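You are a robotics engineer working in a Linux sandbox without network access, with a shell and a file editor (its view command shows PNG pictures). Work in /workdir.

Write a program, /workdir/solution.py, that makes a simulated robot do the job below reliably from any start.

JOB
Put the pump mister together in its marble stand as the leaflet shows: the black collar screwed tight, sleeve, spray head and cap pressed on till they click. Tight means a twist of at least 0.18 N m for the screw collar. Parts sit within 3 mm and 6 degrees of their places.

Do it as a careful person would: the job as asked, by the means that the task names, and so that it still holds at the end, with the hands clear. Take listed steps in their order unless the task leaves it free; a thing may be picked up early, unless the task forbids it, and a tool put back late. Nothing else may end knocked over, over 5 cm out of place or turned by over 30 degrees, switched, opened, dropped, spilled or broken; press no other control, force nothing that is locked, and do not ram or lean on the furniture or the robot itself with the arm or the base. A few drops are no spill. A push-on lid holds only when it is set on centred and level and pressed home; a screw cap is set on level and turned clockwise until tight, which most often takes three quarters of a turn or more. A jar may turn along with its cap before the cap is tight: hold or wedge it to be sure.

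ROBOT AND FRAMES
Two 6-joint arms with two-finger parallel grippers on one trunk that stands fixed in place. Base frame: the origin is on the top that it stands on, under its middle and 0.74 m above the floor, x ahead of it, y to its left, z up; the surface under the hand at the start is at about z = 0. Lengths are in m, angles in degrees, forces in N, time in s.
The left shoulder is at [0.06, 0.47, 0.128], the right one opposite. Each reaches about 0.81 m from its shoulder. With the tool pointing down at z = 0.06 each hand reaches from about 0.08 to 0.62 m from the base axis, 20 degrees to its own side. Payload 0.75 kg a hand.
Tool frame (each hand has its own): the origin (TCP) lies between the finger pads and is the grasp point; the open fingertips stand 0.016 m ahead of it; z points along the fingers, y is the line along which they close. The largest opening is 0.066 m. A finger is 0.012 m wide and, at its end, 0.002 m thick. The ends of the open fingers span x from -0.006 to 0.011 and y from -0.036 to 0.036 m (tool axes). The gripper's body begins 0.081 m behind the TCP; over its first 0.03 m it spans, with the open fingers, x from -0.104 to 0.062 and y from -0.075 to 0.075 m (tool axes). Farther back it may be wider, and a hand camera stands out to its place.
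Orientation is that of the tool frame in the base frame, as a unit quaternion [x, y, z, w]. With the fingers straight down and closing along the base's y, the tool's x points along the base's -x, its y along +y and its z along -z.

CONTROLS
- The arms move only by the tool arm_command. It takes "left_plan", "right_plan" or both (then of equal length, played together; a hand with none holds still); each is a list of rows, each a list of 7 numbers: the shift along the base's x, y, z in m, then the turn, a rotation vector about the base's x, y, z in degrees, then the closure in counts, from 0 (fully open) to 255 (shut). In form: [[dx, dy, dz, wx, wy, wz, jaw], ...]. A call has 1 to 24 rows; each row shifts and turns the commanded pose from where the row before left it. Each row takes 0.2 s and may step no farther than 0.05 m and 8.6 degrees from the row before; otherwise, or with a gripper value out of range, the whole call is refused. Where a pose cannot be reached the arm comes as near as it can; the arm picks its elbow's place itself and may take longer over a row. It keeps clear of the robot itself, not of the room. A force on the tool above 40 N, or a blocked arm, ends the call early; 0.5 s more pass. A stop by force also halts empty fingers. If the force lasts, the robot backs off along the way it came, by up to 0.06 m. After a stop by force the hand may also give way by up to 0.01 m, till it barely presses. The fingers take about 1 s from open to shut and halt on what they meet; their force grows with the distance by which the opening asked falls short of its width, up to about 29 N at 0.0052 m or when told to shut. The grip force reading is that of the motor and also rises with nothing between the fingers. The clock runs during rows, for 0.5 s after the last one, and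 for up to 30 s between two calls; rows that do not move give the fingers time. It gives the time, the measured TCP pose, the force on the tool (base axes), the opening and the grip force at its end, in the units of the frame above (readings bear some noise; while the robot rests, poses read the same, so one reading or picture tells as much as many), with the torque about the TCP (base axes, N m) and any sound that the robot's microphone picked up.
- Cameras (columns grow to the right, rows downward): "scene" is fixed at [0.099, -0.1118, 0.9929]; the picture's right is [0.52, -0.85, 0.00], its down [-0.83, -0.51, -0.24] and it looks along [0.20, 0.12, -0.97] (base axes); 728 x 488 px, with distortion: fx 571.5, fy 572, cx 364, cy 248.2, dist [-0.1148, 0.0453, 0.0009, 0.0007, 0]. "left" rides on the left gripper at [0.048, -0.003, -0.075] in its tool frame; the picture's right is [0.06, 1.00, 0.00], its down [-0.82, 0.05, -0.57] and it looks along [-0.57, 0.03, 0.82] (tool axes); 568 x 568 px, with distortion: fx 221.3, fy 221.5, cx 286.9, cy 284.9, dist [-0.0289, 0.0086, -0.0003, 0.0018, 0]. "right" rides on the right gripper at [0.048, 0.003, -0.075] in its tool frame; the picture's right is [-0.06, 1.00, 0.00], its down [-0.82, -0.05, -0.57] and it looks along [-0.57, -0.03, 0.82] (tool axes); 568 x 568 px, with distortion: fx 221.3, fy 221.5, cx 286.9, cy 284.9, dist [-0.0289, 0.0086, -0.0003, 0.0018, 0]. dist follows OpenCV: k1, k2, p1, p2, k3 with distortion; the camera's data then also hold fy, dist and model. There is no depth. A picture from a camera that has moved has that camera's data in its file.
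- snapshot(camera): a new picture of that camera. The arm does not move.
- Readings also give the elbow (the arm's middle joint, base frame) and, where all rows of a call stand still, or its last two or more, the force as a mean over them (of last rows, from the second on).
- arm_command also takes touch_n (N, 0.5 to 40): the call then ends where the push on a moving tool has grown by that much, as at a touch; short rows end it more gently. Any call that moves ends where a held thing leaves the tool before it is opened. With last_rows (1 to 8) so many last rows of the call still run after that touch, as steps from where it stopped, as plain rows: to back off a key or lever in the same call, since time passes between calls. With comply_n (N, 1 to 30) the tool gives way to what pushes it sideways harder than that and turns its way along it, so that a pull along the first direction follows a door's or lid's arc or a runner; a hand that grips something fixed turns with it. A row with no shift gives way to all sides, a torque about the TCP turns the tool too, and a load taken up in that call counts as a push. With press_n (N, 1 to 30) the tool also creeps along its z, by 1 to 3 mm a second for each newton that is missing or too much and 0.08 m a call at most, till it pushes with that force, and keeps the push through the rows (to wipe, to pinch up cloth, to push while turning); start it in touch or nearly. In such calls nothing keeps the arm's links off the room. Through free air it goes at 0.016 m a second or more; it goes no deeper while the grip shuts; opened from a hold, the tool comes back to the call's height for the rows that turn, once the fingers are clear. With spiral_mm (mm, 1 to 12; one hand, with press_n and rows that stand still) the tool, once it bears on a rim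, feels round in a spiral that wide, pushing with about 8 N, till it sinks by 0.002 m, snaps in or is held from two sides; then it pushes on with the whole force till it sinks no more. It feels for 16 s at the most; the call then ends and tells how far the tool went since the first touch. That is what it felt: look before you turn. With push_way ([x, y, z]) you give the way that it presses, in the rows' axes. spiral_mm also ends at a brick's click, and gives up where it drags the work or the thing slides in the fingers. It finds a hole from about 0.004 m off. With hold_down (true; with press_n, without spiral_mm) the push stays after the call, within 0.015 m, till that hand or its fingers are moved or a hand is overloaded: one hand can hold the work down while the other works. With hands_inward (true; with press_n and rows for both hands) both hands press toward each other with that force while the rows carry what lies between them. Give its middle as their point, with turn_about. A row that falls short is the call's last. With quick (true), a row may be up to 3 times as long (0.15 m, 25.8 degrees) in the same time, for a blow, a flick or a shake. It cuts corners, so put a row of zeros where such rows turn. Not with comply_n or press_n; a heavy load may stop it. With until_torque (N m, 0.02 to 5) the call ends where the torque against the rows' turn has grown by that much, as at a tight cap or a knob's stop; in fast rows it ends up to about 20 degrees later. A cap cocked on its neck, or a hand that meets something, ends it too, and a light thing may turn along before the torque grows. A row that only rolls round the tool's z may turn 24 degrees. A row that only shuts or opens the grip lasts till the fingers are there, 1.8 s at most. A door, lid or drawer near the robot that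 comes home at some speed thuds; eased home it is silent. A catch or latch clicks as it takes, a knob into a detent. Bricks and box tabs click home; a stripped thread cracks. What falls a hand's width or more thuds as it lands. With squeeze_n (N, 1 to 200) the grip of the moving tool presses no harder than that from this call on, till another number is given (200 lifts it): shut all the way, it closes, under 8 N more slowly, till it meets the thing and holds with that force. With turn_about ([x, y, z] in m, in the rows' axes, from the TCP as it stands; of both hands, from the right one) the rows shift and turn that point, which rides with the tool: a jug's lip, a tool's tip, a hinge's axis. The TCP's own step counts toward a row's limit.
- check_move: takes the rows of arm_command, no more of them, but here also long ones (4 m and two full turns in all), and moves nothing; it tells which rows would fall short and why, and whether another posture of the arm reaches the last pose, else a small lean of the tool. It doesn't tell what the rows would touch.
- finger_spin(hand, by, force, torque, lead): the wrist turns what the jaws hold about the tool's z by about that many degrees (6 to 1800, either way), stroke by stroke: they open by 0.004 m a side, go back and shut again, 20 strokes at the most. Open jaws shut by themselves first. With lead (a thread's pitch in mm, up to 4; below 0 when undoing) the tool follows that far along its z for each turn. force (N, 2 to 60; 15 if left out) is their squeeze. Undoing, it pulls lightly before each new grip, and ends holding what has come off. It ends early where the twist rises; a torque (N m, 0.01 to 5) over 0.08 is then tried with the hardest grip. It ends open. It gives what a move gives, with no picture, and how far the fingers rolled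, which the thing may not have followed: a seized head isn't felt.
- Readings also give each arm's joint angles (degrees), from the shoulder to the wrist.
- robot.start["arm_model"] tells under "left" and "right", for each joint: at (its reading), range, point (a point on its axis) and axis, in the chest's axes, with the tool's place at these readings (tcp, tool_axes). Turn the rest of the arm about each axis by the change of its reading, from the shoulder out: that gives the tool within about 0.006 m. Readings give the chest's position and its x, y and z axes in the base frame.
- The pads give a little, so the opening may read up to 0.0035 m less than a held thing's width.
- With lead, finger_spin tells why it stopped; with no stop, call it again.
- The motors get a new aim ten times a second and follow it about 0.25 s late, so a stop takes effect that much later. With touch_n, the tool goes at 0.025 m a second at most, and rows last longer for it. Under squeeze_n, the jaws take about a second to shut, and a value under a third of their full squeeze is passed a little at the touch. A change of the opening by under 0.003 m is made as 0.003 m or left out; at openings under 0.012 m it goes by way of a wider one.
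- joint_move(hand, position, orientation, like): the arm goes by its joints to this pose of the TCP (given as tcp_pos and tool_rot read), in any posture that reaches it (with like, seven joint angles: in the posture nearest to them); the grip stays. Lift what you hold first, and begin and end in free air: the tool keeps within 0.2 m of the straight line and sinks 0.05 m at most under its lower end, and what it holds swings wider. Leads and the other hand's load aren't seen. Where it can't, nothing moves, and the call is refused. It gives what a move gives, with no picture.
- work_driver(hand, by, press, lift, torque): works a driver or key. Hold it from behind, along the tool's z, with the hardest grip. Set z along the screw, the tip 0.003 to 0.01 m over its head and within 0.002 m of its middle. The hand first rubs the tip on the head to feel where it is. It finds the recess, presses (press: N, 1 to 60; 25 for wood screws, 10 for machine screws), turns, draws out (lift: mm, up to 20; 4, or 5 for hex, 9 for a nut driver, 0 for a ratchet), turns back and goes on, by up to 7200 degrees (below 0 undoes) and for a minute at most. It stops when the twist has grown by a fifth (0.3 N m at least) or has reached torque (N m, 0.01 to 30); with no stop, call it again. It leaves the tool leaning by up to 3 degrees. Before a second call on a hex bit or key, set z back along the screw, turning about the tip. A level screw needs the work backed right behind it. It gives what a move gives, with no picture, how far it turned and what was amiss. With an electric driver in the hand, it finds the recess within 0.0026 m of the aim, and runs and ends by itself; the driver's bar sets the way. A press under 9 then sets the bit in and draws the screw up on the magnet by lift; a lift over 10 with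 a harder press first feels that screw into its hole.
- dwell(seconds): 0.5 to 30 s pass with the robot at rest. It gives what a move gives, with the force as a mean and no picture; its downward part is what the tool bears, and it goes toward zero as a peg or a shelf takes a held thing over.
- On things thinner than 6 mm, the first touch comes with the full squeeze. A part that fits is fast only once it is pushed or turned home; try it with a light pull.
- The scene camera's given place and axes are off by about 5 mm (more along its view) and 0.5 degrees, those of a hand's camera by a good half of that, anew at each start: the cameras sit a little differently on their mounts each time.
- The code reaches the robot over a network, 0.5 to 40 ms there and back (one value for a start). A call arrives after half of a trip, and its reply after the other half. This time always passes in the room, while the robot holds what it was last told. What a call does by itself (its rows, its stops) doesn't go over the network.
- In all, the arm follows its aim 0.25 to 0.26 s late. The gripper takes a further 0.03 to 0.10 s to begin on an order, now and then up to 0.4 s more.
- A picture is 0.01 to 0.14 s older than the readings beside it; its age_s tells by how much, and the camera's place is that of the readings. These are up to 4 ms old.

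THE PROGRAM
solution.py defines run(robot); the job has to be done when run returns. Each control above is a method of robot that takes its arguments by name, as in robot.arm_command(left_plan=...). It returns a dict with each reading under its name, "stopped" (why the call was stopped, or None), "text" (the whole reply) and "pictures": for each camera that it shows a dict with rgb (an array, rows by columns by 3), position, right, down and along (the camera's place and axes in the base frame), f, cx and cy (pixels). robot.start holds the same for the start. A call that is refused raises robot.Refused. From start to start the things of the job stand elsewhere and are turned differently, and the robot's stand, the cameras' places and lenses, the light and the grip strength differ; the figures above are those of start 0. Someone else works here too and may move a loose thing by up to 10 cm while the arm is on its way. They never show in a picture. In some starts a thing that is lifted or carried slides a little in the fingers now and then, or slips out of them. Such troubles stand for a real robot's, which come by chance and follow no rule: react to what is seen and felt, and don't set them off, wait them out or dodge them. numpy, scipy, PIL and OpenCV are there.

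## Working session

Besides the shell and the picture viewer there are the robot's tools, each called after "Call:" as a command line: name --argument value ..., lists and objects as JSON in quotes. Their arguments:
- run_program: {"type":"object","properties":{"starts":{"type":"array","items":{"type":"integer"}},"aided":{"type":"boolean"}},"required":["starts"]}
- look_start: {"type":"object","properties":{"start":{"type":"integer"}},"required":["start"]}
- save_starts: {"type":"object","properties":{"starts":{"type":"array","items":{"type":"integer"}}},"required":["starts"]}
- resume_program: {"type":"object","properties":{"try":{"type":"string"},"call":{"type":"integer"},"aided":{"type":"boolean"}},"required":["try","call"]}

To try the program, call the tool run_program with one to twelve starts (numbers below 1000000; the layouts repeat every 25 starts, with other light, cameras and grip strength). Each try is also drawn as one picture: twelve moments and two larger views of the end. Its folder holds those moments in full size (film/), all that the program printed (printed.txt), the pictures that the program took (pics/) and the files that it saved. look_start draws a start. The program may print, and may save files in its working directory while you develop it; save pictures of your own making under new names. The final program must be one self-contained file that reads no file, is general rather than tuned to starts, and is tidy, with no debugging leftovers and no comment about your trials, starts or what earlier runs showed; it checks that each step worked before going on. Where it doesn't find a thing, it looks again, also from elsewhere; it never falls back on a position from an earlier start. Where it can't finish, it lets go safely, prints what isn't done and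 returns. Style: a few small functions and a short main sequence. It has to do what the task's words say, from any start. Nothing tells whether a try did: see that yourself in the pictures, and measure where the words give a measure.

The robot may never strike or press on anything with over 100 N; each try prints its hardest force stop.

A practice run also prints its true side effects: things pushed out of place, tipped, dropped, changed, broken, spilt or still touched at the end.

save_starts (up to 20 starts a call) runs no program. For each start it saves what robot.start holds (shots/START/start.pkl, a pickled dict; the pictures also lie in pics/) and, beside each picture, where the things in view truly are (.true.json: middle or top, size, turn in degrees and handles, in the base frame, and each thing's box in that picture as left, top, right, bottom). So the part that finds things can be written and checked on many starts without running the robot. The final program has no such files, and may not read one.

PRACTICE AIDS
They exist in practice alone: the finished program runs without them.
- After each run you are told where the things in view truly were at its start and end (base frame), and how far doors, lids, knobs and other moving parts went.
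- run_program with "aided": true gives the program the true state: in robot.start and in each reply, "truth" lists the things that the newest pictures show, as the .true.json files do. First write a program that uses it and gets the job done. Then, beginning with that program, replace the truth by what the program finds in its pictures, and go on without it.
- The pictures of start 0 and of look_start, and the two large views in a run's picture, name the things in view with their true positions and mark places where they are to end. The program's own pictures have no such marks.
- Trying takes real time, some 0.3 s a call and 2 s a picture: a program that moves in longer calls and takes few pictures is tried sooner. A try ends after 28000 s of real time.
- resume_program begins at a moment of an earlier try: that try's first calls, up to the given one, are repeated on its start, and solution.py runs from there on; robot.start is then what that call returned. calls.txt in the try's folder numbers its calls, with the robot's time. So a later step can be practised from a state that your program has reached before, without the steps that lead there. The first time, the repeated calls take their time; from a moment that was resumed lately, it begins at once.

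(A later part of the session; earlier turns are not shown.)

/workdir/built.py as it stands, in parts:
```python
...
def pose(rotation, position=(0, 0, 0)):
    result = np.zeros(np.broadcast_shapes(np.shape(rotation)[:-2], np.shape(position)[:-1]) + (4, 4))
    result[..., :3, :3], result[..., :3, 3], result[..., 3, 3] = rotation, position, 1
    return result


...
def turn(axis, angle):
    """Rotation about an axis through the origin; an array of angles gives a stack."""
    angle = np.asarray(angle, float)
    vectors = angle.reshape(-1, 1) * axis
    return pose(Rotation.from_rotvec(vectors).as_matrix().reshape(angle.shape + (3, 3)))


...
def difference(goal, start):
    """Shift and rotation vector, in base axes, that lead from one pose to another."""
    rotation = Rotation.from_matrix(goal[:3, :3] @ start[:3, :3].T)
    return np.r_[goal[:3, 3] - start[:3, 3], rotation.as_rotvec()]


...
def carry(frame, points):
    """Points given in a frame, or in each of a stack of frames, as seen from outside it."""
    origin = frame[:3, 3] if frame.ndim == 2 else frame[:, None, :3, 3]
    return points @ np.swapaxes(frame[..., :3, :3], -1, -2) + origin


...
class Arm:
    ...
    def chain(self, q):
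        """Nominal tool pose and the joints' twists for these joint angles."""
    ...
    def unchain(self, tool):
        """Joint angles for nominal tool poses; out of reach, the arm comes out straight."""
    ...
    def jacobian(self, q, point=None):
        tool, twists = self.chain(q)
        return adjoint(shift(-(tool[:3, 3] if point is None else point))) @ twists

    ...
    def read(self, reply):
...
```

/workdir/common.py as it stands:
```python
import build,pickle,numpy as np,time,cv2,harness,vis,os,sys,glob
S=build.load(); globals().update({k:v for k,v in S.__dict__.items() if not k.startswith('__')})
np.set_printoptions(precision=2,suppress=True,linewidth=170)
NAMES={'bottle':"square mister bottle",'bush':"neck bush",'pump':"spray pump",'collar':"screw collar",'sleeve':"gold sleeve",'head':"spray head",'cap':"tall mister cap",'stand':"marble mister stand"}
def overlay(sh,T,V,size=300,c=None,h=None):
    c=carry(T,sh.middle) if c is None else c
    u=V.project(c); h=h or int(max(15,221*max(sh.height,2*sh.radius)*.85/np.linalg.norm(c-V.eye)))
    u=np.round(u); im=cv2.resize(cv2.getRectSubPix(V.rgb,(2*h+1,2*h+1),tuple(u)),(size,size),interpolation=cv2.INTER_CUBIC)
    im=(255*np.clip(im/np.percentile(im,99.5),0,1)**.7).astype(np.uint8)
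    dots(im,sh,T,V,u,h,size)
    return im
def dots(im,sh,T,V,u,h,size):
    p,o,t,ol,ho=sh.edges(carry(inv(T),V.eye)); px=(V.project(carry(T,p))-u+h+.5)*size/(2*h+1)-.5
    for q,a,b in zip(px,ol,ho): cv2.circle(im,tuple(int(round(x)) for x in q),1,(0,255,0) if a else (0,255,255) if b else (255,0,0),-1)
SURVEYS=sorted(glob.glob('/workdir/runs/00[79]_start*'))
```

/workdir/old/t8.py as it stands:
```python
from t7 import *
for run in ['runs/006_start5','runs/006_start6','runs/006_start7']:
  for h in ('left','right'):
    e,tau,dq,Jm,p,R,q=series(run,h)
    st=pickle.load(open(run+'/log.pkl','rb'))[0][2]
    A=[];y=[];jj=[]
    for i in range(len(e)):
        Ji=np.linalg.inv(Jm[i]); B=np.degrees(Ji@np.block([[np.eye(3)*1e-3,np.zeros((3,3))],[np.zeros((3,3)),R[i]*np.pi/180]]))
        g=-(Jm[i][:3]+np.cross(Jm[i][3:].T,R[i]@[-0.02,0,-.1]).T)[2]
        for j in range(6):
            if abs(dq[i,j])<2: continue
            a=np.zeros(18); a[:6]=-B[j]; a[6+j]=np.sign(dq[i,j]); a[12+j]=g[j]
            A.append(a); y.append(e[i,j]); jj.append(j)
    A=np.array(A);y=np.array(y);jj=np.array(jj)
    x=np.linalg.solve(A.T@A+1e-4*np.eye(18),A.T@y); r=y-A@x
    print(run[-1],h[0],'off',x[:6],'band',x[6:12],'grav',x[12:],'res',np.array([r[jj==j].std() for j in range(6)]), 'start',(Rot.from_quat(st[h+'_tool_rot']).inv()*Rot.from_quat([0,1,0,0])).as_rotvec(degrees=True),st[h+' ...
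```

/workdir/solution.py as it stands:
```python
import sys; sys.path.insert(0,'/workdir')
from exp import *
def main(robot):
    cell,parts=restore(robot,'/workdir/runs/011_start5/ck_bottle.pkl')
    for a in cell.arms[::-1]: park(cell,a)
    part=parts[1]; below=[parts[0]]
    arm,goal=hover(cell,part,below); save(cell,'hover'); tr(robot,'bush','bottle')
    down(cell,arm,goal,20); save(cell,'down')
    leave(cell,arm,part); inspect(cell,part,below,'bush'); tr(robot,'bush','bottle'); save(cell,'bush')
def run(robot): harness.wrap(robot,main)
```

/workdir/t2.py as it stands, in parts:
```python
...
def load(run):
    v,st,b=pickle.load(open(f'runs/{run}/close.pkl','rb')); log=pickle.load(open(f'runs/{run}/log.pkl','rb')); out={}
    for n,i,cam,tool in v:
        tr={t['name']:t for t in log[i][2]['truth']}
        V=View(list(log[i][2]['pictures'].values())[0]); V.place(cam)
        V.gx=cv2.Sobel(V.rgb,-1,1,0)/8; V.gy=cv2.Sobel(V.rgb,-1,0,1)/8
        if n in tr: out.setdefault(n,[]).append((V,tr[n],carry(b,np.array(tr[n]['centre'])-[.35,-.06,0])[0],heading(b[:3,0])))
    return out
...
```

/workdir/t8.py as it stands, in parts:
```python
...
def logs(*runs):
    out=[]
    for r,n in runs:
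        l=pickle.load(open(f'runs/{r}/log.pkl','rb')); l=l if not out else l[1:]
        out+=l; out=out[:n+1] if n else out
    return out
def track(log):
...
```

```bash
cd /workdir; cat > t9.py <<'E'
from t8 import *
log=pickle.load(open('runs/'+sys.argv[1]+'/log.pkl','rb'))
arms,rec=track(log)
for side in sys.argv[2:3]:
    I,Q,C,T,Sg,Q0=map(np.array,zip(*rec[side]))
    a=arms[side=='right']
    for k in range(int(sys.argv[3]),min(len(I),int(sys.argv[4]))):
        rows=np.array(log[I[k]][1][side+'_plan'])
        print(I[k],len(rows),'dc',(C[k]-C[k-1])/DEG,'dq',(Q[k]-Q0[k])/DEG,'trail',(C[k]-Q[k]-Sg[k])/DEG)
E
for r in 004_start5 005_start5 006_start5; do echo $r; cat runs/$r/solution.py | tail -25; done | cut -c1-200
```

```text
004_start5
        n = int(max(1, np.ceil(np.linalg.norm(d)/0.03), np.ceil(np.linalg.norm(w)/7)))
        rows = [[*(d/n), *(w/n), jaw]]*n
        t=time.time()
        last = robot.arm_command(**{h+'_plan': [[float(x) for x in r] for r in rows]}, **kw)
        p1, R1 = pose(last, h)
        print('go', h, p, 'err mm', np.round((p1-p)*1000,1), 'deg', np.round((R1*R.inv()).as_rotvec(degrees=True),2), last['clock'], last[h+'_ft_force'], list(last.get('pictures',{})), round(time.time
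    go('left', [0.25,0.25,0.25], DOWN)
    print(last['text'])
    print(last.keys())
    for i in range(3):
        r = robot.arm_command(left_plan=[[0,0,0,0,0,0,0]])
        print('zero', r['left_tcp_pos'], r['left_tool_rot'], r['clock'])
    last = r
    R = Rot.from_euler('y',-25,degrees=True)*DOWN
    go('right', [0.44,-0.16,0.22], R)
    t=time.time(); r=robot.snapshot(camera='right'); print(time.time()-t, r.keys(), r['text'])
    go('right', [0.44,0.02,0.22], R)
    robot.snapshot(camera='right')
    go('right', [0.44,0.02,0.12], R)
    robot.snapshot(camera='right')
    go('right', [0.44,-0.08,0.13], R)
    robot.snapshot(camera='right')
    go('right', [0.44,-0.18,0.13], R)
    r=robot.snapshot(camera='right')
    print(r.get('truth'))
005_start5
import sys; sys.path.insert(0,'/workdir')
from dev import *
def run(robot):
    d=Dev(robot)
    d.go('left',[0.25,0.3,0.25],DOWN)
    d.go('right',[0.34,-0.06,0.17],DOWN)
    d.snap('right')
    for ax in range(3):
        for sgn in (1,-1):
            for i in range(7):
                v=np.zeros(3); v[ax]=0.001*sgn
                d.go('right',d.cmd['right'][0]+v,tag=f'small{ax}{sgn}')
    d.call('dwell',seconds=3); d.rep('right','dwell')
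    d.go('right',[0.34,-0.06,0.12],DOWN); d.snap('right')
    d.go('right',[0.34,-0.06,0.09],DOWN); d.snap('right')
    d.go('right',[0.34,-0.06,0.2],DOWN); d.snap('right')
    for a in (45,90,0,-45,-90):
        d.go('right',[0.34,-0.06,0.2],rz(a)*DOWN); d.snap('right')
    d.go('right',[0.34,-0.06,0.2],DOWN,jaw=255,hold=5); d.snap('right')
    d.save()
006_start5
import sys; sys.path.insert(0,'/workdir')
from dev import *
def run(robot):
    d=Dev(robot)
    rng=np.random.default_rng(1)
    park={'left':[0.2,0.33,0.25],'right':[0.2,-0.36,0.25]}
    for h,o in (('right','left'),('left','right')):
        d.go(o,park[o],DOWN)
        sg=1 if h=='left' else -1
        for i in range(22):
            p=np.array([rng.uniform(0.24,0.40),rng.uniform(-0.04,0.22)*sg+(-0.06 if h=='right' else 0),rng.uniform(0.16,0.22)])
            r=np.linalg.norm(p[:2]-BASE[h])
            tilt=rng.uniform(0,35) if r>0.45 else rng.uniform(-10,25)
            if r>0.52: tilt=max(tilt,20)
            R=aim(h,p,tilt,rng.uniform(-50,50))*rx(rng.uniform(-12,12))
            d.go(h,p,R,jaw=[0,0,0,60,120,180,220,255][i%8] if i<16 else 0,hold=3)
            d.snap(h)
    d.snap('scene')
    d.save()
```

```bash
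cd /workdir; python3 t9.py 005_start5 right 0 56 | cut -c1-190
```

```text
2 6 dc [ 0.   -0.63  6.79  0.   -6.16  0.  ] dq [ 14.93  20.71 -17.85  -0.12  -3.41  14.58] trail [-0.04  1.63 -1.12  0.13  0.59  0.19]
4 1 dc [-0.1   0.14 -0.23  0.    0.09 -0.1 ] dq [-0.05  0.28 -0.52  0.06  0.15 -0.05] trail [-0.09  1.49 -0.83  0.07  0.54  0.14]
5 1 dc [-0.09  0.14 -0.24  0.    0.09 -0.09] dq [-0.03  0.38 -0.82  0.    0.44  0.08] trail [-0.15  1.25 -0.24  0.07  0.19 -0.03]
6 1 dc [-0.09  0.14 -0.24  0.    0.09 -0.09] dq [-0.12  0.09 -0.01 -0.07  0.02 -0.01] trail [-0.12  1.31 -0.47  0.13  0.26 -0.12]
7 1 dc [-0.09  0.14 -0.24  0.    0.1  -0.09] dq [-0.12  0.02 -0.02  0.06 -0.1  -0.12] trail [-0.1   1.43 -0.68  0.07  0.46 -0.09]
8 1 dc [-0.09  0.14 -0.24  0.    0.1  -0.09] dq [-0.03  0.11 -0.23 -0.    0.11 -0.03] trail [-0.16  1.46 -0.7   0.07  0.44 -0.15]
9 1 dc [-0.09  0.15 -0.24  0.    0.1  -0.09] dq [-0.14  0.22 -0.42 -0.    0.2  -0.14] trail [-0.11  1.39 -0.53  0.07  0.34 -0.11]
10 1 dc [-0.09  0.15 -0.24  0.    0.1  -0.09] dq [-0.08  0.19 -0.37 -0.    0.18 -0.08] trail [-0.12  1.35 -0.4   0.07  0.25 -0.12]
11 1 dc [ 0.09 -0.15  0.24 -0.   -0.1   0.09] dq [-0.01  0.01 -0.02 -0.    0.01 -0.01] trail [-0.02  1.19 -0.13  0.07  0.15 -0.02]
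12 1 dc [ 0.09 -0.15  0.24 -0.   -0.1   0.09] dq [ 0.01  0.02 -0.03  0.    0.01  0.01] trail [0.07 1.03 0.14 0.07 0.04 0.07]
13 1 dc [ 0.09 -0.14  0.24 -0.   -0.1   0.09] dq [ 0.01 -0.02  0.04  0.   -0.03  0.01] trail [ 0.16  0.9   0.34  0.07 -0.03  0.16]
14 1 dc [ 0.09 -0.14  0.24 -0.   -0.1   0.09] dq [ 0.09 -0.02  0.05  0.   -0.03  0.09] trail [ 0.16  0.77  0.53  0.07 -0.1   0.16]
15 1 dc [ 0.09 -0.14  0.24 -0.   -0.09  0.09] dq [ 0.09  0.02 -0.01  0.   -0.01  0.09] trail [ 0.16  0.61  0.78  0.07 -0.18  0.16]
16 1 dc [ 0.09 -0.14  0.24 -0.   -0.09  0.09] dq [ 0.17 -0.04  0.19 -0.06 -0.05  0.17] trail [ 0.09  0.51  0.82  0.13 -0.23  0.09]
17 1 dc [ 0.1  -0.14  0.23 -0.   -0.09  0.1 ] dq [ 0.   -0.    0.02  0.   -0.02  0.  ] trail [ 0.18  0.37  1.04  0.13 -0.3   0.19]
18 1 dc [ 0.06  0.21 -0.34 -0.    0.14  0.06] dq [ 0.1   0.    0.11  0.   -0.11  0.1 ] trail [ 0.15  0.58  0.58  0.13 -0.05  0.15]
19 1 dc [ 0.06  0.21 -0.35 -0.    0.14  0.06] dq [ 0.01 -0.01  0.02  0.   -0.01  0.01] trail [0.21 0.8  0.21 0.13 0.1  0.21]
20 1 dc [ 0.06  0.21 -0.35 -0.    0.14  0.06] dq [ 0.06  0.01 -0.05  0.    0.04  0.06] trail [ 0.21  1.   -0.09  0.13  0.19  0.22]
21 1 dc [ 0.06  0.21 -0.35 -0.    0.14  0.06] dq [0. 0. 0. 0. 0. 0.] trail [ 0.28  1.21 -0.44  0.13  0.33  0.28]
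22 1 dc [ 0.06  0.21 -0.35 -0.    0.14  0.06] dq [ 0.08  0.1  -0.35  0.07  0.16  0.08] trail [ 0.26  1.33 -0.45  0.07  0.32  0.26]
23 1 dc [ 0.06  0.21 -0.36 -0.    0.14  0.06] dq [ 0.13  0.27 -0.47 -0.06  0.3   0.12] trail [ 0.2   1.27 -0.33  0.13  0.16  0.2 ]
24 1 dc [ 0.06  0.22 -0.36 -0.    0.15  0.06] dq [ 0.02  0.01 -0.01  0.    0.    0.02] trail [ 0.25  1.48 -0.68  0.13  0.3   0.25]
25 1 dc [-0.06 -0.22  0.36  0.   -0.15 -0.06] dq [ 0.    0.06 -0.07  0.    0.02  0.  ] trail [ 0.18  1.21 -0.24  0.13  0.14  0.18]
26 1 dc [-0.06 -0.21  0.36  0.   -0.14 -0.06] dq [ 0.    0.   -0.02 -0.    0.02 -0.  ] trail [ 0.11  1.    0.13  0.13 -0.02  0.12]
27 1 dc [-0.06 -0.21  0.35  0.   -0.14 -0.06] dq [ 0.   -0.    0.02  0.   -0.02  0.  ] trail [ 0.05  0.79  0.47  0.13 -0.14  0.05]
28 1 dc [-0.06 -0.21  0.35  0.   -0.14 -0.06] dq [ 0.03 -0.05  0.23  0.   -0.19  0.03] trail [-0.04  0.62  0.58  0.13 -0.1  -0.04]
29 1 dc [-0.06 -0.21  0.35  0.   -0.14 -0.06] dq [-0.02 -0.04  0.33  0.03 -0.13 -0.02] trail [-0.08  0.45  0.6   0.1  -0.11 -0.08]
30 1 dc [-0.06 -0.21  0.35  0.   -0.14 -0.06] dq [ 0.01  0.01  0.29  0.03 -0.14  0.01] trail [-0.16  0.23  0.66  0.07 -0.1  -0.15]
31 1 dc [-0.06 -0.21  0.34  0.   -0.14 -0.06] dq [-0.01  0.04  0.53 -0.03 -0.31 -0.01] trail [-0.21 -0.02  0.47  0.1   0.07 -0.21]
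32 1 dc [ 0.    0.01 -0.2  -0.    0.2   0.  ] dq [-0.02 -0.03  0.12 -0.   -0.1  -0.02] trail [-0.19  0.02  0.15  0.1   0.36 -0.18]
33 1 dc [ 0.    0.01 -0.2  -0.    0.2   0.  ] dq [ 0.    0.   -0.04 -0.    0.04 -0.  ] trail [-0.19  0.03 -0.02  0.1   0.52 -0.18]
34 1 dc [ 0.    0.01 -0.21 -0.    0.2   0.  ] dq [-0.01 -0.08  0.05 -0.03  0.28 -0.01] trail [-0.18  0.11 -0.27  0.14  0.44 -0.17]
35 1 dc [ 0.    0.01 -0.21 -0.    0.2   0.  ] dq [ 0.    0.   -0.04 -0.    0.04 -0.  ] trail [-0.18  0.12 -0.44  0.14  0.6  -0.17]
36 1 dc [ 0.    0.01 -0.21 -0.    0.2   0.  ] dq [ 0.    0.09 -0.17 -0.03  0.33 -0.  ] trail [-0.18  0.04 -0.49  0.17  0.47 -0.17]
37 1 dc [ 0.    0.01 -0.21 -0.    0.2   0.  ] dq [ 0.04 -0.14 -0.33 -0.03  0.31  0.04] trail [-0.21  0.19 -0.37  0.2   0.36 -0.21]
38 1 dc [ 0.    0.01 -0.21 -0.    0.2   0.  ] dq [-0.01 -0.02 -0.02 -0.    0.04 -0.01] trail [-0.21  0.22 -0.55  0.2   0.52 -0.2 ]
39 1 dc [ 0.   -0.01  0.21  0.   -0.2   0.  ] dq [-0.02  0.03 -0.09 -0.    0.06 -0.02] trail [-0.19  0.18 -0.26  0.2   0.26 -0.18]
40 1 dc [ 0.   -0.01  0.21  0.   -0.2   0.  ] dq [-0.01  0.02 -0.06 -0.    0.05 -0.01] trail [-0.18  0.15  0.02  0.2   0.01 -0.17]
41 1 dc [ 0.   -0.01  0.21  0.   -0.2   0.  ] dq [ 0.01 -0.05  0.06 -0.03 -0.17  0.01] trail [-0.19  0.19  0.17  0.23 -0.02 -0.19]
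42 1 dc [ 0.   -0.01  0.21  0.   -0.2   0.  ] dq [-0.07  0.04 -0.08  0.13 -0.16 -0.07] trail [-0.12  0.14  0.45  0.11 -0.05 -0.12]
43 1 dc [ 0.   -0.01  0.21  0.   -0.2   0.  ] dq [ 0.01 -0.1   0.15 -0.03 -0.21  0.01] trail [-0.13  0.23  0.5   0.14 -0.04 -0.13]
44 1 dc [ 0.   -0.01  0.2   0.   -0.2   0.  ] dq [ 0.03  0.01 -0.06 -0.03 -0.11  0.03] trail [-0.16  0.21  0.77  0.17 -0.13 -0.16]
45 1 dc [ 0.   -0.01  0.2   0.   -0.2   0.  ] dq [-0.05  0.06  0.32  0.03 -0.22  0.07] trail [-0.12  0.14  0.65  0.13 -0.1  -0.23]
47 2 dc [ 0.    0.64  8.5  -0.   -9.15  0.  ] dq [ 0.07 -0.03  8.78 -0.16 -9.13  0.11] trail [-0.19  0.81  0.37  0.29 -0.12 -0.34]
49 1 dc [ 0.    1.16  3.86 -0.   -5.03  0.  ] dq [-0.07  0.44  4.03  0.1  -5.23 -0.07] trail [-0.12  1.53  0.21  0.19  0.09 -0.27]
51 4 dc [  0.    -1.18 -19.16   0.    20.34   0.  ] dq [  0.06  -0.2  -18.16  -0.07  19.69  -0.12] trail [-0.17  0.55 -0.78  0.27  0.73 -0.15]
53 7 dc [ -0.  -0.   0.   0.  -0. -45.] dq [ -0.26   0.05  -0.55   0.64   0.38 -45.  ] trail [ 0.08  0.51 -0.22 -0.4   0.37 -0.15]
55 7 dc [  0.   0.   0.   0.   0. -45.] dq [ -0.19  -0.03  -1.12   0.48   1.32 -45.46] trail [ 0.28  0.53  0.9  -0.92 -0.96  0.31]
57 13 dc [ 0.  0. -0. -0.  0. 90.] dq [ 0.22 -0.04  0.77 -1.31 -1.33 89.98] trail [0.05 0.56 0.12 0.46 0.36 0.34]
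59 7 dc [ 0.  0.  0. -0.  0. 45.] dq [ 0.22  0.03 -0.43 -0.38  1.   44.95] trail [-0.16  0.5   0.53  0.85 -0.66  0.39]
61 7 dc [ 0.  0.  0.  0.  0. 45.] dq [ 0.1   0.45 -1.15 -0.23  1.06 45.09] trail [-0.26  0.02  1.66  1.06 -1.75  0.3 ]
63 18 dc [  0.   0.   0.   0.   0. -90.] dq [  0.05   0.11   1.31   0.58  -1.7  -89.33] trail [-0.31 -0.03  0.39  0.49  0.01 -0.37]
```

```bash
cd /workdir; cat > t10.py <<'E'
from t8 import *
log=pickle.load(open('runs/005_start5/log.pkl','rb'))
arms,rec=track(log); a=arms[1]
I,Q,C,T,Sg,Q0=map(np.array,zip(*rec['right']))
np.set_printoptions(precision=2)
for k in range(len(I)):
    if I[k]>=45:
        r=log[I[k]][2]; d=difference(a.chain(C[k])[0],a.chain(Q[k])[0])
        print(I[k],r['right_joint angles'],Q[k]/DEG,'sag',Sg[k]/DEG,'cart',d[:3]/MM,d[3:]/DEG)
print(log[0][2]['arm_model']['right'])
E
python3 t10.py
```

```text
45 [55.8, 29.6, 0.0, 59.7, -0.1, 91.5, 55.8] [55.8  29.64 59.56 -0.1  91.56 55.91] sag [-0.   -0.97 -0.46 -0.03 -0.02 -0.  ] cart [ 0.1 -1.   6.2] [ 0.69 -0.34  0.11]
47 [55.8, 29.5, 0.0, 68.5, -0.1, 82.3, 55.8] [55.87 29.61 68.34 -0.26 82.43 56.02] sag [-0.   -0.96 -0.46 -0.03 -0.02 -0.  ] cart [1.1 0.3 1.8] [ 0.46 -0.    0.11]
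49 [55.8, 30.0, 0.0, 72.4, -0.1, 77.2, 55.8] [55.8  30.05 72.37 -0.16 77.19 55.95] sag [-0.   -0.96 -0.46 -0.03 -0.02  0.  ] cart [ 0.7  0.2 -3.6] [-0.23  0.34  0.11]
51 [55.8, 29.9, 0.0, 54.1, -0.1, 97.0, 55.8] [55.85 29.86 54.21 -0.23 96.89 55.83] sag [-0.   -0.97 -0.46 -0.03 -0.02 -0.  ] cart [ 0.9  0.1 10.1] [ 0.92 -0.34  0.  ]
53 [55.6, 29.9, 0.0, 53.7, 0.4, 97.3, 10.9] [55.6  29.91 53.65  0.41 97.27 10.83] sag [-0.   -0.98 -0.47 -0.01 -0.04  0.  ] cart [ 0.7 -0.2  7.7] [ 0.46 -0.8   0.18]
55 [55.4, 29.8, 0.0, 52.6, 0.9, 98.6, -34.7] [ 55.41  29.88  52.53   0.89  98.59 -34.63] sag [-0.   -0.97 -0.47  0.03 -0.03  0.  ] cart [1.5 1.  1.6] [ 0.32 -1.3  -0.16]
57 [55.6, 29.9, 0.0, 53.3, -0.4, 97.3, 55.3] [55.63 29.84 53.3  -0.42 97.26 55.35] sag [-0.   -0.97 -0.46 -0.03 -0.02 -0.  ] cart [-2.   0.5  5.3] [ 0.57  0.11 -0.23]
59 [55.8, 29.9, 0.0, 52.9, -0.8, 98.2, 100.2] [ 55.85  29.87  52.87  -0.81  98.26 100.3 ] sag [-0.   -0.94 -0.44 -0.04  0.01 -0.  ] cart [-0.3  2.   3.3] [ 1.28  0.09 -0.44]
61 [55.9, 30.3, 0.0, 51.7, -0.9, 99.3, 145.3] [ 55.94  30.32  51.72  -1.04  99.32 145.38] sag [-0.   -0.91 -0.42 -0.03  0.04  0.  ] cart [-0.3  1.9  1.2] [ 1.7   0.08 -0.4 ]
63 [55.9, 30.3, 0.0, 53.2, -0.3, 97.5, 55.9] [55.99 30.43 53.03 -0.45 97.61 56.05] sag [-0.   -0.97 -0.46 -0.03 -0.02 -0.  ] cart [ 0.4 -1.4  9. ] [ 1.15 -0.23  0.11]
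{'at': [40.75, 7.48, 0.0, 79.15, -0.01, 94.32, 40.77], 'range': [[-175.0, 175.0], [-104.0, 70.0], [0.0, 0.0], [2.0, 178.0], [-175.0, 175.0], [-105.0, 126.0], [-175.0, 175.0]], 'point': [[0.06, -0.47, -0.048], [0.06, -0.47, 0.0], [0.06, -0.47, 0.0], [0.1343, -0.406, 0.2897], [0.2855, -0.2756, 0.3015], [0.3612, -0.2105, 0.3074], [0.3599, -0.2116, 0.2026]], 'axis': [[0.0, 0.0, 1.0], [-0.6528, 0.7576, 0.0], [0.0, 0.0, 0.0], [-0.6528, 0.7576, 0.0], [0.7562, 0.6516, 0.0588], [-0.6528, 0.7576, -0.0001], [-0.0126, -0.011, -0.9999]], 'slides': [False, False, False, False, False, False, False], 'tcp': [0.3587, -0.2127, 0.1077], 'tool_axes': [[-0.9999, 0.0012, 0.0117], [0.001, 0.9999, -0.011], [-0.0118, -0.011, -0.9999]]}
```

```bash
cd /workdir; cat > t11.py <<'E'
from t8 import *
from scipy.optimize import least_squares
def track2(log,side):
    class R: start=log[0][2]
    a=Arm(R,side); T0=a.chain(a.q)[0]; D=np.eye(4); rec=[]
    for i,(n,kw,r) in enumerate(log):
        if n!='arm_command' or kw.get(side+'_plan') is None: continue
        if r['stopped']: break
        Ds=[D]
        for row in kw[side+'_plan']:
            D=pose(Rotation.from_rotvec(np.array(row[3:6])*DEG).as_matrix()@D[:3,:3],D[:3,3]+row[:3]); 
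            if np.abs(row[:6]).max()>0: Ds.append(D)
        q0=a.q; a.read(r); rec.append((i,a.q,q0,D,Ds[max(-2,-len(Ds))],a.gap))
    return a,T0,rec
def ident(log,side,upto=999,show=None):
    a,T0,rec=track2(log,side); I,Q,Q0,D,Dp,G=map(np.array,zip(*rec))
    def cmd(x,D): 
        S=pose(Rotation.from_rotvec(x[3:6]*DEG).as_matrix()@T0[:3,:3],T0[:3,3]+x[:3]*MM)
        return a.unchain(pose(D[:,:3,:3]@S[:3,:3],D[:,:3,3]+S[:3,3]))
    def lever(x):
        return np.array([a.jacobian(q,carry(a.chain(q)[0],np.array([x[0],0,x[1]])))[2] for q in Q])
    L0=lever([0,0]); Lx=lever([1,0])-L0; Lz=lever([0,1])-L0
    def res(x,all=False):
        C=cmd(x,D); last=C-cmd(x,Dp); L=L0+x[18]*Lx+x[19]*Lz
        sag=L*x[6:12]*DEG; way=np.sign(last)
        ok=(np.abs(last)>.3*DEG)&((Q-Q0)*way>.3*DEG)&(I<=upto)[:,None]
        r=(C-Q-sag-way*x[12:18]*DEG)/DEG
        if all: return r,ok,(C-Q-sag)/DEG,(Q-Q0)/DEG,C
        return np.r_[(r*ok).ravel(),(x-x0)/sig*.1]
    x0=np.r_[np.zeros(6),-JOINT_SAG/DEG,JOINT_FRICTION/DEG,-.02,-.1]; sig=np.r_[[20]*3,[3]*3,[3]*6,[.3]*6,.05,.05]
    x=least_squares(res,x0,loss='soft_l1',f_scale=.2).x; r,ok,tr,dq,C=res(x,True)
    S=pose(Rotation.from_rotvec(x[3:6]*DEG).as_matrix()@T0[:3,:3],T0[:3,3]+x[:3]*MM)
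    print(side,'start',S[:3,3]/MM,Rotation.from_matrix((S@turn(Y,np.pi))[:3,:3]).as_rotvec()/DEG,'off',x[:6],'sag',x[6:12],'fr',x[12:18],'com',x[18:]*1000,'rms',np.sqrt((r**2*ok).sum(0)/ok.sum(0)),ok.sum(0))
    if show:
        for k in range(len(I)):
            if I[k]>=show: print(I[k],'dq',dq[k],'trail',tr[k],'elbow',round(Q[k,2]/DEG))
if __name__=='__main__':
    log=logs(('010_start5',36),('011_start5',83),('012_start5',0))
    ident(log,'right',76); ident(log,'left',115,88)
    for r in ('006_start5','006_start6','006_start7'):
        for s in('left','right'): ident(logs((r,0)),s)
E
python3 t11.py
```

```text
right start [ 359.05 -211.54  240.2 ] [ 0.02 -0.2   0.02] off [ 0.65  1.06  4.4   0.6  -0.89  0.13] sag [ 0.    1.91  0.55  2.3   7.01 -0.56] fr [0.14 0.58 0.42 0.22 0.18 0.22] com [-51.16 -96.62] rms [0.16 0.31 0.23 0.01 0.16 0.17] [11 13 24  1 17 16]
left start [266.72 107.53 296.93] [-0.15 -0.1  -0.22] off [-1.78  1.43  6.63 -0.95 -0.56  0.12] sag [-0.    1.89  1.35  4.11  2.31  0.49] fr [0.07 0.56 0.56 0.21 0.2  0.16] com [ -4.83 -29.67] rms [0.25 0.23 0.18 0.12 0.23 0.29] [15 17 17  4 25 13]
88 dq [  9.32  50.95 -21.91  -0.55 -48.77   0.28] trail [ 0.5   0.56 -0.56 -0.1  -0.02  0.6 ] elbow 99
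90 dq [ 0.36  1.18  1.09 -0.14 -2.41  1.12] trail [0.16 0.47 0.41 0.02 0.11 0.08] elbow 100
91 dq [-0.08  1.07  0.86 -0.01 -1.69 -0.  ] trail [-0.2   0.5   0.53  0.27 -0.29 -0.82] elbow 101
92 dq [-0.35  1.08  0.71  0.26 -1.82 -1.19] trail [-0.02  0.54  0.69  0.04 -0.68 -0.22] elbow 102
93 dq [ 0.09  0.43  0.8  -0.09 -1.69  0.35] trail [ 0.22  0.68  0.29 -0.24 -0.14  0.12] elbow 102
94 dq [ 0.06  0.24  0.08 -0.16 -0.46  0.18] trail [ 0.14  0.71  0.4  -0.13 -0.2   0.04] elbow 103
95 dq [-0.01  0.22  0.06 -0.01 -0.27  0.  ] trail [ 0.01  0.71  0.39  0.15 -0.07 -0.3 ] elbow 103
96 dq [ 0.05  0.31 -0.08 -0.03  0.5   0.02] trail [ 0.01  0.53  0.22  0.18 -0.17 -0.29] elbow 103
97 dq [-0.02 -0.02  0.1   0.21 -0.14 -0.06] trail [ 0.03  0.55  0.13 -0.04 -0.03 -0.23] elbow 103
98 dq [-0.   -4.58 -3.63  0.    7.76  0.03] trail [ 0.06 -0.71 -0.69 -0.06  0.5  -0.07] elbow 99
99 dq [-20.21  20.63 -49.18   0.66  29.09  -2.42] trail [ 0.13  0.88 -0.73  0.17  0.17 -0.05] elbow 50
102 dq [ 0.33  0.19  1.08  0.1  -1.67  0.43] trail [ 0.16 -0.05  0.93  0.17 -0.48 -0.06] elbow 51
103 dq [-0.23  0.01  1.65  0.22 -1.36 -0.64] trail [ 0.04 -0.28  0.13 -0.04  0.19 -0.04] elbow 53
106 dq [-0.31 -0.18  1.26  1.08 -1.31 -0.47] trail [-0.09 -1.33  0.88  0.17 -0.46  0.03] elbow 54
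107 dq [-0.09 -0.56  1.49  0.18 -1.48  0.2 ] trail [-0.12 -1.13  0.56  0.28 -0.19  0.23] elbow 55
108 dq [-0.15 -0.2   0.74  0.42 -0.71 -0.08] trail [ 0.02 -1.2   0.59  0.   -0.26 -0.2 ] elbow 56
111 dq [-0.16 -0.65  1.46  0.43 -1.4  -0.2 ] trail [-0.02 -0.85  0.14  0.35  0.05 -0.38] elbow 57
112 dq [ 0.   -0.01 -0.07 -0.    0.07  0.  ] trail [ 0.01 -1.27  1.24  0.41 -1.09 -0.46] elbow 57
113 dq [-0.02 -0.04  0.1   0.07 -0.15 -0.04] trail [ 0.02 -1.23  1.08  0.34 -0.87 -0.42] elbow 58
114 dq [-0.02 -0.19  0.79  0.49 -1.19 -0.61] trail [ 0.08 -1.06  0.7   0.08 -0.36 -0.03] elbow 58
115 dq [-0.09 -0.23  1.38 -0.01 -1.41  0.3 ] trail [ 0.13 -0.47 -0.08 -0.04  0.36 -0.08] elbow 60
116 dq [-0.08  0.15  0.26  0.12 -0.66 -0.39] trail [ 0.41  0.03  0.82 -0.14 -0.26 -0.13] elbow 60
117 dq [ 0.03 -0.19  0.42 -0.07 -0.14  0.04] trail [ 0.35  0.34  0.68  0.02 -0.09  0.12] elbow 60
118 dq [ 0.04 -0.13  0.32 -0.11 -0.52  0.12] trail [0.39 1.42 0.53 0.06 0.32 0.06] elbow 61
119 dq [ 0.01 -0.04  0.12 -0.02 -0.25 -0.09] trail [0.38 1.5  0.71 0.09 0.22 0.13] elbow 61
120 dq [-0.01  0.05 -0.06  0.    0.01 -0.01] trail [ 0.39  1.51  1.07  0.09 -0.14  0.14] elbow 61
121 dq [-0.   -0.1   0.24  0.03 -0.39 -0.02] trail [ 0.4   1.66  1.12  0.07 -0.1   0.14] elbow 61
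122 dq [ 0.02  0.02 -0.   -0.05 -0.18  0.03] trail [ 0.38  1.69  1.43  0.12 -0.27  0.11] elbow 61
123 dq [-0.01 -0.16  0.35  0.02 -0.46  0.03] trail [ 0.39  1.9   1.37  0.1  -0.16  0.07] elbow 61
124 dq [-0.03 -0.03  0.09 -0.   -0.23 -0.13] trail [ 0.42  1.98  1.58  0.11 -0.27  0.19] elbow 61
125 dq [-0.02 -0.21  0.46  0.07 -0.6   0.11] trail [ 0.44  2.24  1.42  0.04 -0.02  0.07] elbow 62
126 dq [ 0.22  0.85  0.65 -0.22 -0.53 -0.1 ] trail [0.22 1.39 0.76 0.26 0.5  0.17] elbow 63
127 dq [  0.14   0.12 -10.29  -0.54  10.41   1.01] trail [ 0.02  0.39 -0.37  0.27  0.43 -0.2 ] elbow 52
left start [265.96 109.22 299.17] [-0.21 -0.08 -0.41] off [-2.54  3.12  8.87 -1.02 -0.53 -0.07] sag [-0.    2.78  0.6   4.   -1.1   0.71] fr [0.07 0.66 0.36 0.13 0.11 0.16] com [ -39.64 -118.04] rms [0.11 0.2  0.3  0.2  0.3  0.16] [19 22 22 18 18 23]
right start [ 357.88 -212.51  241.54] [ 0.12 -0.11 -0.03] off [-0.52  0.09  5.74  0.7  -0.8   0.08] sag [ 0.    1.95  1.16  3.34  3.23 -0.03] fr [0.08 0.61 0.49 0.14 0.08 0.19] com [ -19.5  -117.54] rms [0.16 0.2  0.29 0.16 0.21 0.17] [22 22 22 15 20 22]
left start [320.97 144.86 243.3 ] [-0.11 -0.04 -0.41] off [-0.73  0.36  8.2  -0.91 -0.61 -0.07] sag [-0.    1.88  1.45  5.49  0.06  2.05] fr [0.13 0.67 0.5  0.18 0.13 0.18] com [-35.32 -72.31] rms [0.18 0.22 0.33 0.19 0.31 0.26] [19 22 22 18 19 23]
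right start [ 355.31 -216.19  243.95] [0.28 0.16 0.16] off [-0.79 -0.29  8.55  0.74 -0.64 -0.07] sag [ 0.    3.85  4.61  0.71  2.4  -1.59] fr [0.11 0.74 0.54 0.15 0.13 0.19] com [ 189.19 -121.55] rms [0.17 0.2  0.25 0.24 0.24 0.25] [22 21 22 15 20 22]
left start [335.44 106.82 243.23] [-0.15  0.05 -0.2 ] off [-0.86  1.22  8.53 -0.96 -0.52  0.03] sag [-0.    2.59  0.88  4.3   1.56 -3.04] fr [0.1  0.67 0.36 0.14 0.13 0.13] com [ 42.9  -96.39] rms [0.12 0.14 0.15 0.18 0.14 0.24] [19 22 22 18 19 23]
right start [ 299.34 -184.74  267.97] [ 0.34 -0.23  0.21] off [-0.56  0.16  8.97  0.69 -0.8  -0.13] sag [-0.    3.02  3.74 -0.76  2.83 -2.58] fr [0.03 0.71 0.43 0.11 0.2  0.1 ] com [ 121.24 -167.53] rms [0.17 0.16 0.22 0.11 0.18 0.19] [22 21 22 15 20 22]
```

```bash
cd /workdir; cat > t10.py <<'E'
from t8 import *
log=pickle.load(open('runs/005_start5/log.pkl','rb'))
for i in range(2,47):
    n,kw,r=log[i]
    if 'right_tcp_pos' in r: print(i,np.array(kw.get('right_plan',[[0]*7])[-1][:3])*1000,np.array(r['right_tcp_pos'])*1000,(np.array(r['right_tool_rot'])*1000).astype(int),r['right_joint angles'],r['right_ft_force'],r['right_ft_torque'],r['clock'])
E
python3 t10.py | sed 's/  */ /g'
```

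```text
2 [ -3.07 25.43 -10.97] [337.8 -63.2 167.5] [ -2 1000 -3 -1] [55.7, 28.1, 0.0, 61.4, 0.0, 90.9, 55.4] [-8.0, -9.6, -4.8] [0.15, -0.11, 0.01] 3.7
4 [1. 0. 0.] [338.8 -62.1 167.8] [ -2 1000 -2 -1] [55.7, 28.4, 0.0, 60.8, 0.0, 91.0, 55.5] [-6.8, -10.2, -4.6] [0.16, -0.12, -0.02] 4.4
5 [1. 0. 0.] [339.9 -61. 168.8] [ -1 1000 -2 -1] [55.6, 28.7, 0.0, 60.1, 0.0, 91.4, 55.5] [-6.8, -9.6, -3.0] [0.16, -0.08, -0.01] 5.1
6 [1. 0. 0.] [341. -61.7 168.1] [ 0 1000 -3 -1] [55.5, 28.8, 0.0, 60.1, 0.0, 91.4, 55.5] [-6.9, -10.7, -4.0] [0.1, -0.04, 0.01] 5.8
7 [1. 0. 0.] [341.9 -61.8 168. ] [ 0 1000 -2 -1] [55.4, 28.9, 0.0, 59.9, 0.0, 91.4, 55.4] [-7.7, -9.7, -4.8] [0.15, -0.13, -0.01] 6.5
8 [1. 0. 0.] [342.4 -61.6 168.2] [ 0 1000 -2 -1] [55.3, 29.0, 0.0, 59.8, 0.0, 91.5, 55.3] [-5.3, -7.8, -3.3] [0.13, -0.12, -0.01] 7.2
9 [1. 0. 0.] [343.9 -61.6 168.5] [ 0 1000 -2 -1] [55.2, 29.2, 0.0, 59.4, 0.0, 91.6, 55.2] [-6.9, -10.7, -4.1] [0.14, -0.09, -0.02] 7.9
10 [1. 0. 0.] [344.9 -61.4 168.8] [ 0 1000 -2 -1] [55.1, 29.3, 0.0, 59.1, 0.0, 91.8, 55.1] [-8.5, -11.3, -3.7] [0.2, -0.1, -0.03] 8.7
11 [-1. 0. 0.] [345. -61.4 168.8] [ 0 1000 -2 -1] [55.1, 29.4, 0.0, 59.1, 0.0, 91.8, 55.1] [-4.3, -6.2, -1.2] [-0.02, 0.01, 0.02] 9.4
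12 [-1. 0. 0.] [345. -61.3 168.8] [ 0 1000 -2 -1] [55.1, 29.4, 0.0, 59.1, 0.0, 91.8, 55.1] [-1.4, -0.6, 1.2] [-0.14, 0.09, 0.02] 10.1
13 [-1. 0. 0.] [344.9 -61.3 168.7] [ 0 1000 -2 -1] [55.1, 29.4, 0.0, 59.1, 0.0, 91.8, 55.1] [0.3, -0.5, 2.2] [-0.12, 0.14, 0.0] 10.8
14 [-1. 0. 0.] [344.2 -60.9 168.6] [ 0 1000 -2 -1] [55.2, 29.4, 0.0, 59.1, 0.0, 91.8, 55.2] [2.3, 3.1, 3.3] [-0.08, 0.07, 0.05] 11.5
15 [-1. 0. 0.] [343.6 -60.4 168.5] [ 0 1000 -2 -1] [55.3, 29.4, 0.0, 59.1, 0.0, 91.8, 55.2] [3.4, 4.7, 3.3] [-0.13, 0.08, 0.03] 12.3
16 [-1. 0. 0.] [342.3 -60.1 167.9] [ 0 1000 -3 -1] [55.5, 29.4, 0.0, 59.2, 0.0, 91.7, 55.4] [5.7, 6.2, 2.6] [-0.08, 0.11, 0.04] 13.0
17 [-1. 0. 0.] [342.3 -60.1 167.8] [ 0 1000 -3 -1] [55.5, 29.4, 0.0, 59.2, -0.1, 91.7, 55.4] [4.9, 5.8, 2.8] [-0.13, 0.09, 0.04] 13.7
18 [0. 1. 0.] [341.6 -59.6 167.2] [ 0 1000 -3 -1] [55.6, 29.4, 0.0, 59.3, -0.1, 91.7, 55.5] [2.7, 3.6, 2.3] [-0.11, 0.09, 0.02] 14.4
19 [0. 1. 0.] [341.5 -59.6 167.2] [ 0 1000 -3 -1] [55.6, 29.4, 0.0, 59.3, -0.1, 91.7, 55.5] [3.0, 3.1, 2.9] [-0.11, 0.11, 0.01] 15.2
20 [0. 1. 0.] [341.1 -59.3 167.4] [ 0 1000 -3 -1] [55.6, 29.4, 0.0, 59.3, -0.1, 91.7, 55.6] [-3.3, -5.1, -2.3] [0.05, -0.03, -0.02] 15.9
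21 [0. 1. 0.] [341.1 -59.3 167.4] [ 0 1000 -3 -1] [55.6, 29.4, 0.0, 59.3, -0.1, 91.7, 55.6] [-3.0, -3.9, -2.4] [0.04, -0.01, 0.04] 16.6
22 [0. 1. 0.] [340.7 -58.2 168.4] [ 0 1000 -2 -1] [55.8, 29.5, 0.0, 59.0, -0.1, 91.8, 55.7] [-6.7, -10.7, -4.8] [0.14, -0.13, 0.03] 17.3
23 [0. 1. 0.] [340.4 -57.1 168.5] [ 0 1000 -3 -1] [55.9, 29.7, 0.0, 58.6, -0.1, 92.0, 55.8] [-7.8, -10.8, -4.3] [0.16, -0.12, -0.01] 18.0
24 [0. 1. 0.] [340.3 -57. 168.5] [ 0 1000 -3 -1] [55.9, 29.7, 0.0, 58.6, -0.1, 92.0, 55.8] [-6.2, -9.9, -3.6] [0.18, -0.11, -0.01] 18.7
25 [ 0. -1. 0.] [340.4 -56.8 168.4] [ 0 1000 -3 -1] [55.9, 29.7, 0.0, 58.5, -0.1, 92.0, 55.8] [-7.1, -11.5, -4.1] [0.15, -0.12, 0.02] 19.4
26 [ 0. -1. 0.] [340.4 -56.8 168.5] [ 0 1000 -3 -1] [55.9, 29.8, 0.0, 58.5, -0.1, 92.1, 55.8] [0.0, -1.3, 0.3] [-0.03, -0.01, 0.02] 20.1
27 [ 0. -1. 0.] [340.4 -56.8 168.4] [ 0 1000 -3 -1] [55.9, 29.8, 0.0, 58.5, -0.1, 92.1, 55.9] [2.6, 3.2, 2.5] [-0.12, 0.05, 0.01] 20.8
28 [ 0. -1. 0.] [340.1 -56.8 167.6] [ 0 1000 -3 -1] [55.9, 29.8, 0.0, 58.6, -0.1, 92.0, 55.9] [3.7, 5.9, 4.4] [-0.18, 0.1, 0.01] 21.6
29 [ 0. -1. 0.] [339.8 -57.4 166.2] [ 0 1000 -4 -2] [55.9, 29.8, 0.0, 58.9, -0.1, 91.9, 55.9] [5.1, 7.1, 3.6] [-0.16, 0.11, -0.01] 22.3
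30 [ 0. -1. 0.] [339.4 -57.7 164.6] [ 0 1000 -5 -3] [55.9, 29.8, 0.0, 59.2, -0.1, 91.7, 55.9] [5.6, 8.3, 3.7] [-0.16, 0.13, 0.01] 23.0
31 [ 0. -1. 0.] [339.2 -58.4 161.5] [ 0 1000 -7 -4] [55.9, 29.7, 0.0, 59.8, -0.1, 91.4, 55.9] [7.4, 10.7, 2.7] [-0.18, 0.16, -0.04] 23.7
32 [0. 0. 1.] [339.3 -58.6 161.1] [ 0 1000 -7 -4] [55.9, 29.7, 0.0, 59.9, -0.1, 91.3, 55.9] [3.2, 5.3, -0.4] [0.11, 0.03, 0.02] 24.4
33 [0. 0. 1.] [339.3 -58.6 161.3] [ 0 1000 -7 -4] [55.9, 29.7, 0.0, 59.9, -0.1, 91.3, 55.9] [3.6, 5.0, -0.1] [0.14, -0.01, 0.0] 25.1
34 [0. 0. 1.] [338.8 -59.7 161.7] [ 0 1000 -9 -5] [55.9, 29.7, 0.0, 59.9, -0.1, 91.6, 55.9] [0.6, 1.2, -2.7] [0.22, -0.04, -0.01] 25.8
35 [0. 0. 1.] [338.8 -59.7 161.9] [ 0 1000 -9 -5] [55.9, 29.7, 0.0, 59.9, -0.1, 91.7, 55.8] [1.2, 0.8, -3.2] [0.25, 0.02, -0.02] 26.5
36 [0. 0. 1.] [338.6 -60.2 162. ] [ 0 1000 -11 -6] [55.8, 29.7, 0.0, 59.9, -0.1, 91.9, 55.8] [-1.5, -0.4, -3.5] [0.18, -0.04, -0.01] 27.2
37 [0. 0. 1.] [338.4 -60.1 164.9] [ 0 1000 -10 -5] [55.8, 29.6, 0.0, 59.4, -0.1, 92.3, 55.8] [-2.7, -3.4, -3.5] [0.2, -0.07, -0.02] 28.0
38 [0. 0. 1.] [338.4 -60.2 165.2] [ 0 1000 -10 -5] [55.8, 29.6, 0.0, 59.3, -0.1, 92.3, 55.8] [-1.5, -2.7, -4.3] [0.17, -0.09, 0.02] 28.7
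39 [ 0. 0. -1.] [338.6 -60.2 165.4] [ 0 1000 -10 -5] [55.8, 29.6, 0.0, 59.3, -0.1, 92.4, 55.8] [-0.5, -1.2, -4.2] [0.23, -0.06, -0.01] 29.4
40 [ 0. 0. -1.] [338.7 -60.2 165.6] [ 0 1000 -10 -5] [55.8, 29.6, 0.0, 59.3, -0.1, 92.4, 55.8] [1.9, 2.9, -0.5] [-0.04, 0.15, -0.01] 30.1
41 [ 0. 0. -1.] [338.9 -59.9 165.7] [ 0 1000 -9 -4] [55.8, 29.6, 0.0, 59.3, -0.1, 92.3, 55.8] [3.0, 4.4, -0.5] [-0.11, 0.16, -0.03] 30.8
42 [ 0. 0. -1.] [339.5 -59.3 165.7] [ 0 1000 -7 -4] [55.8, 29.6, 0.0, 59.3, -0.1, 92.0, 55.8] [4.0, 5.9, 1.2] [-0.04, 0.1, 0.0] 31.5
43 [ 0. 0. -1.] [339.6 -59.2 165.8] [ 0 1000 -6 -3] [55.8, 29.6, 0.0, 59.3, -0.1, 92.0, 55.8] [4.5, 6.4, 1.9] [-0.14, 0.14, -0.01] 32.2
44 [ 0. 0. -1.] [339.8 -58.6 166. ] [ 0 1000 -5 -2] [55.8, 29.6, 0.0, 59.3, -0.1, 91.8, 55.8] [6.3, 8.2, 2.9] [-0.15, 0.16, 0.01] 32.9
45 [ 0. 0. -1.] [339.9 -59. 163.8] [ 1 1000 -6 -3] [55.8, 29.6, 0.0, 59.7, -0.1, 91.5, 55.8] [6.6, 9.0, 3.4] [-0.14, 0.14, -0.03] 33.6
46 [0 0 0] [339.8 -59.3 163.5] [ 1 1000 -6 -3] [55.8, 29.5, 0.0, 59.9, -0.1, 91.4, 55.8] [4.3, 7.6, 1.7] [-0.09, 0.16, -0.03] 37.1
```

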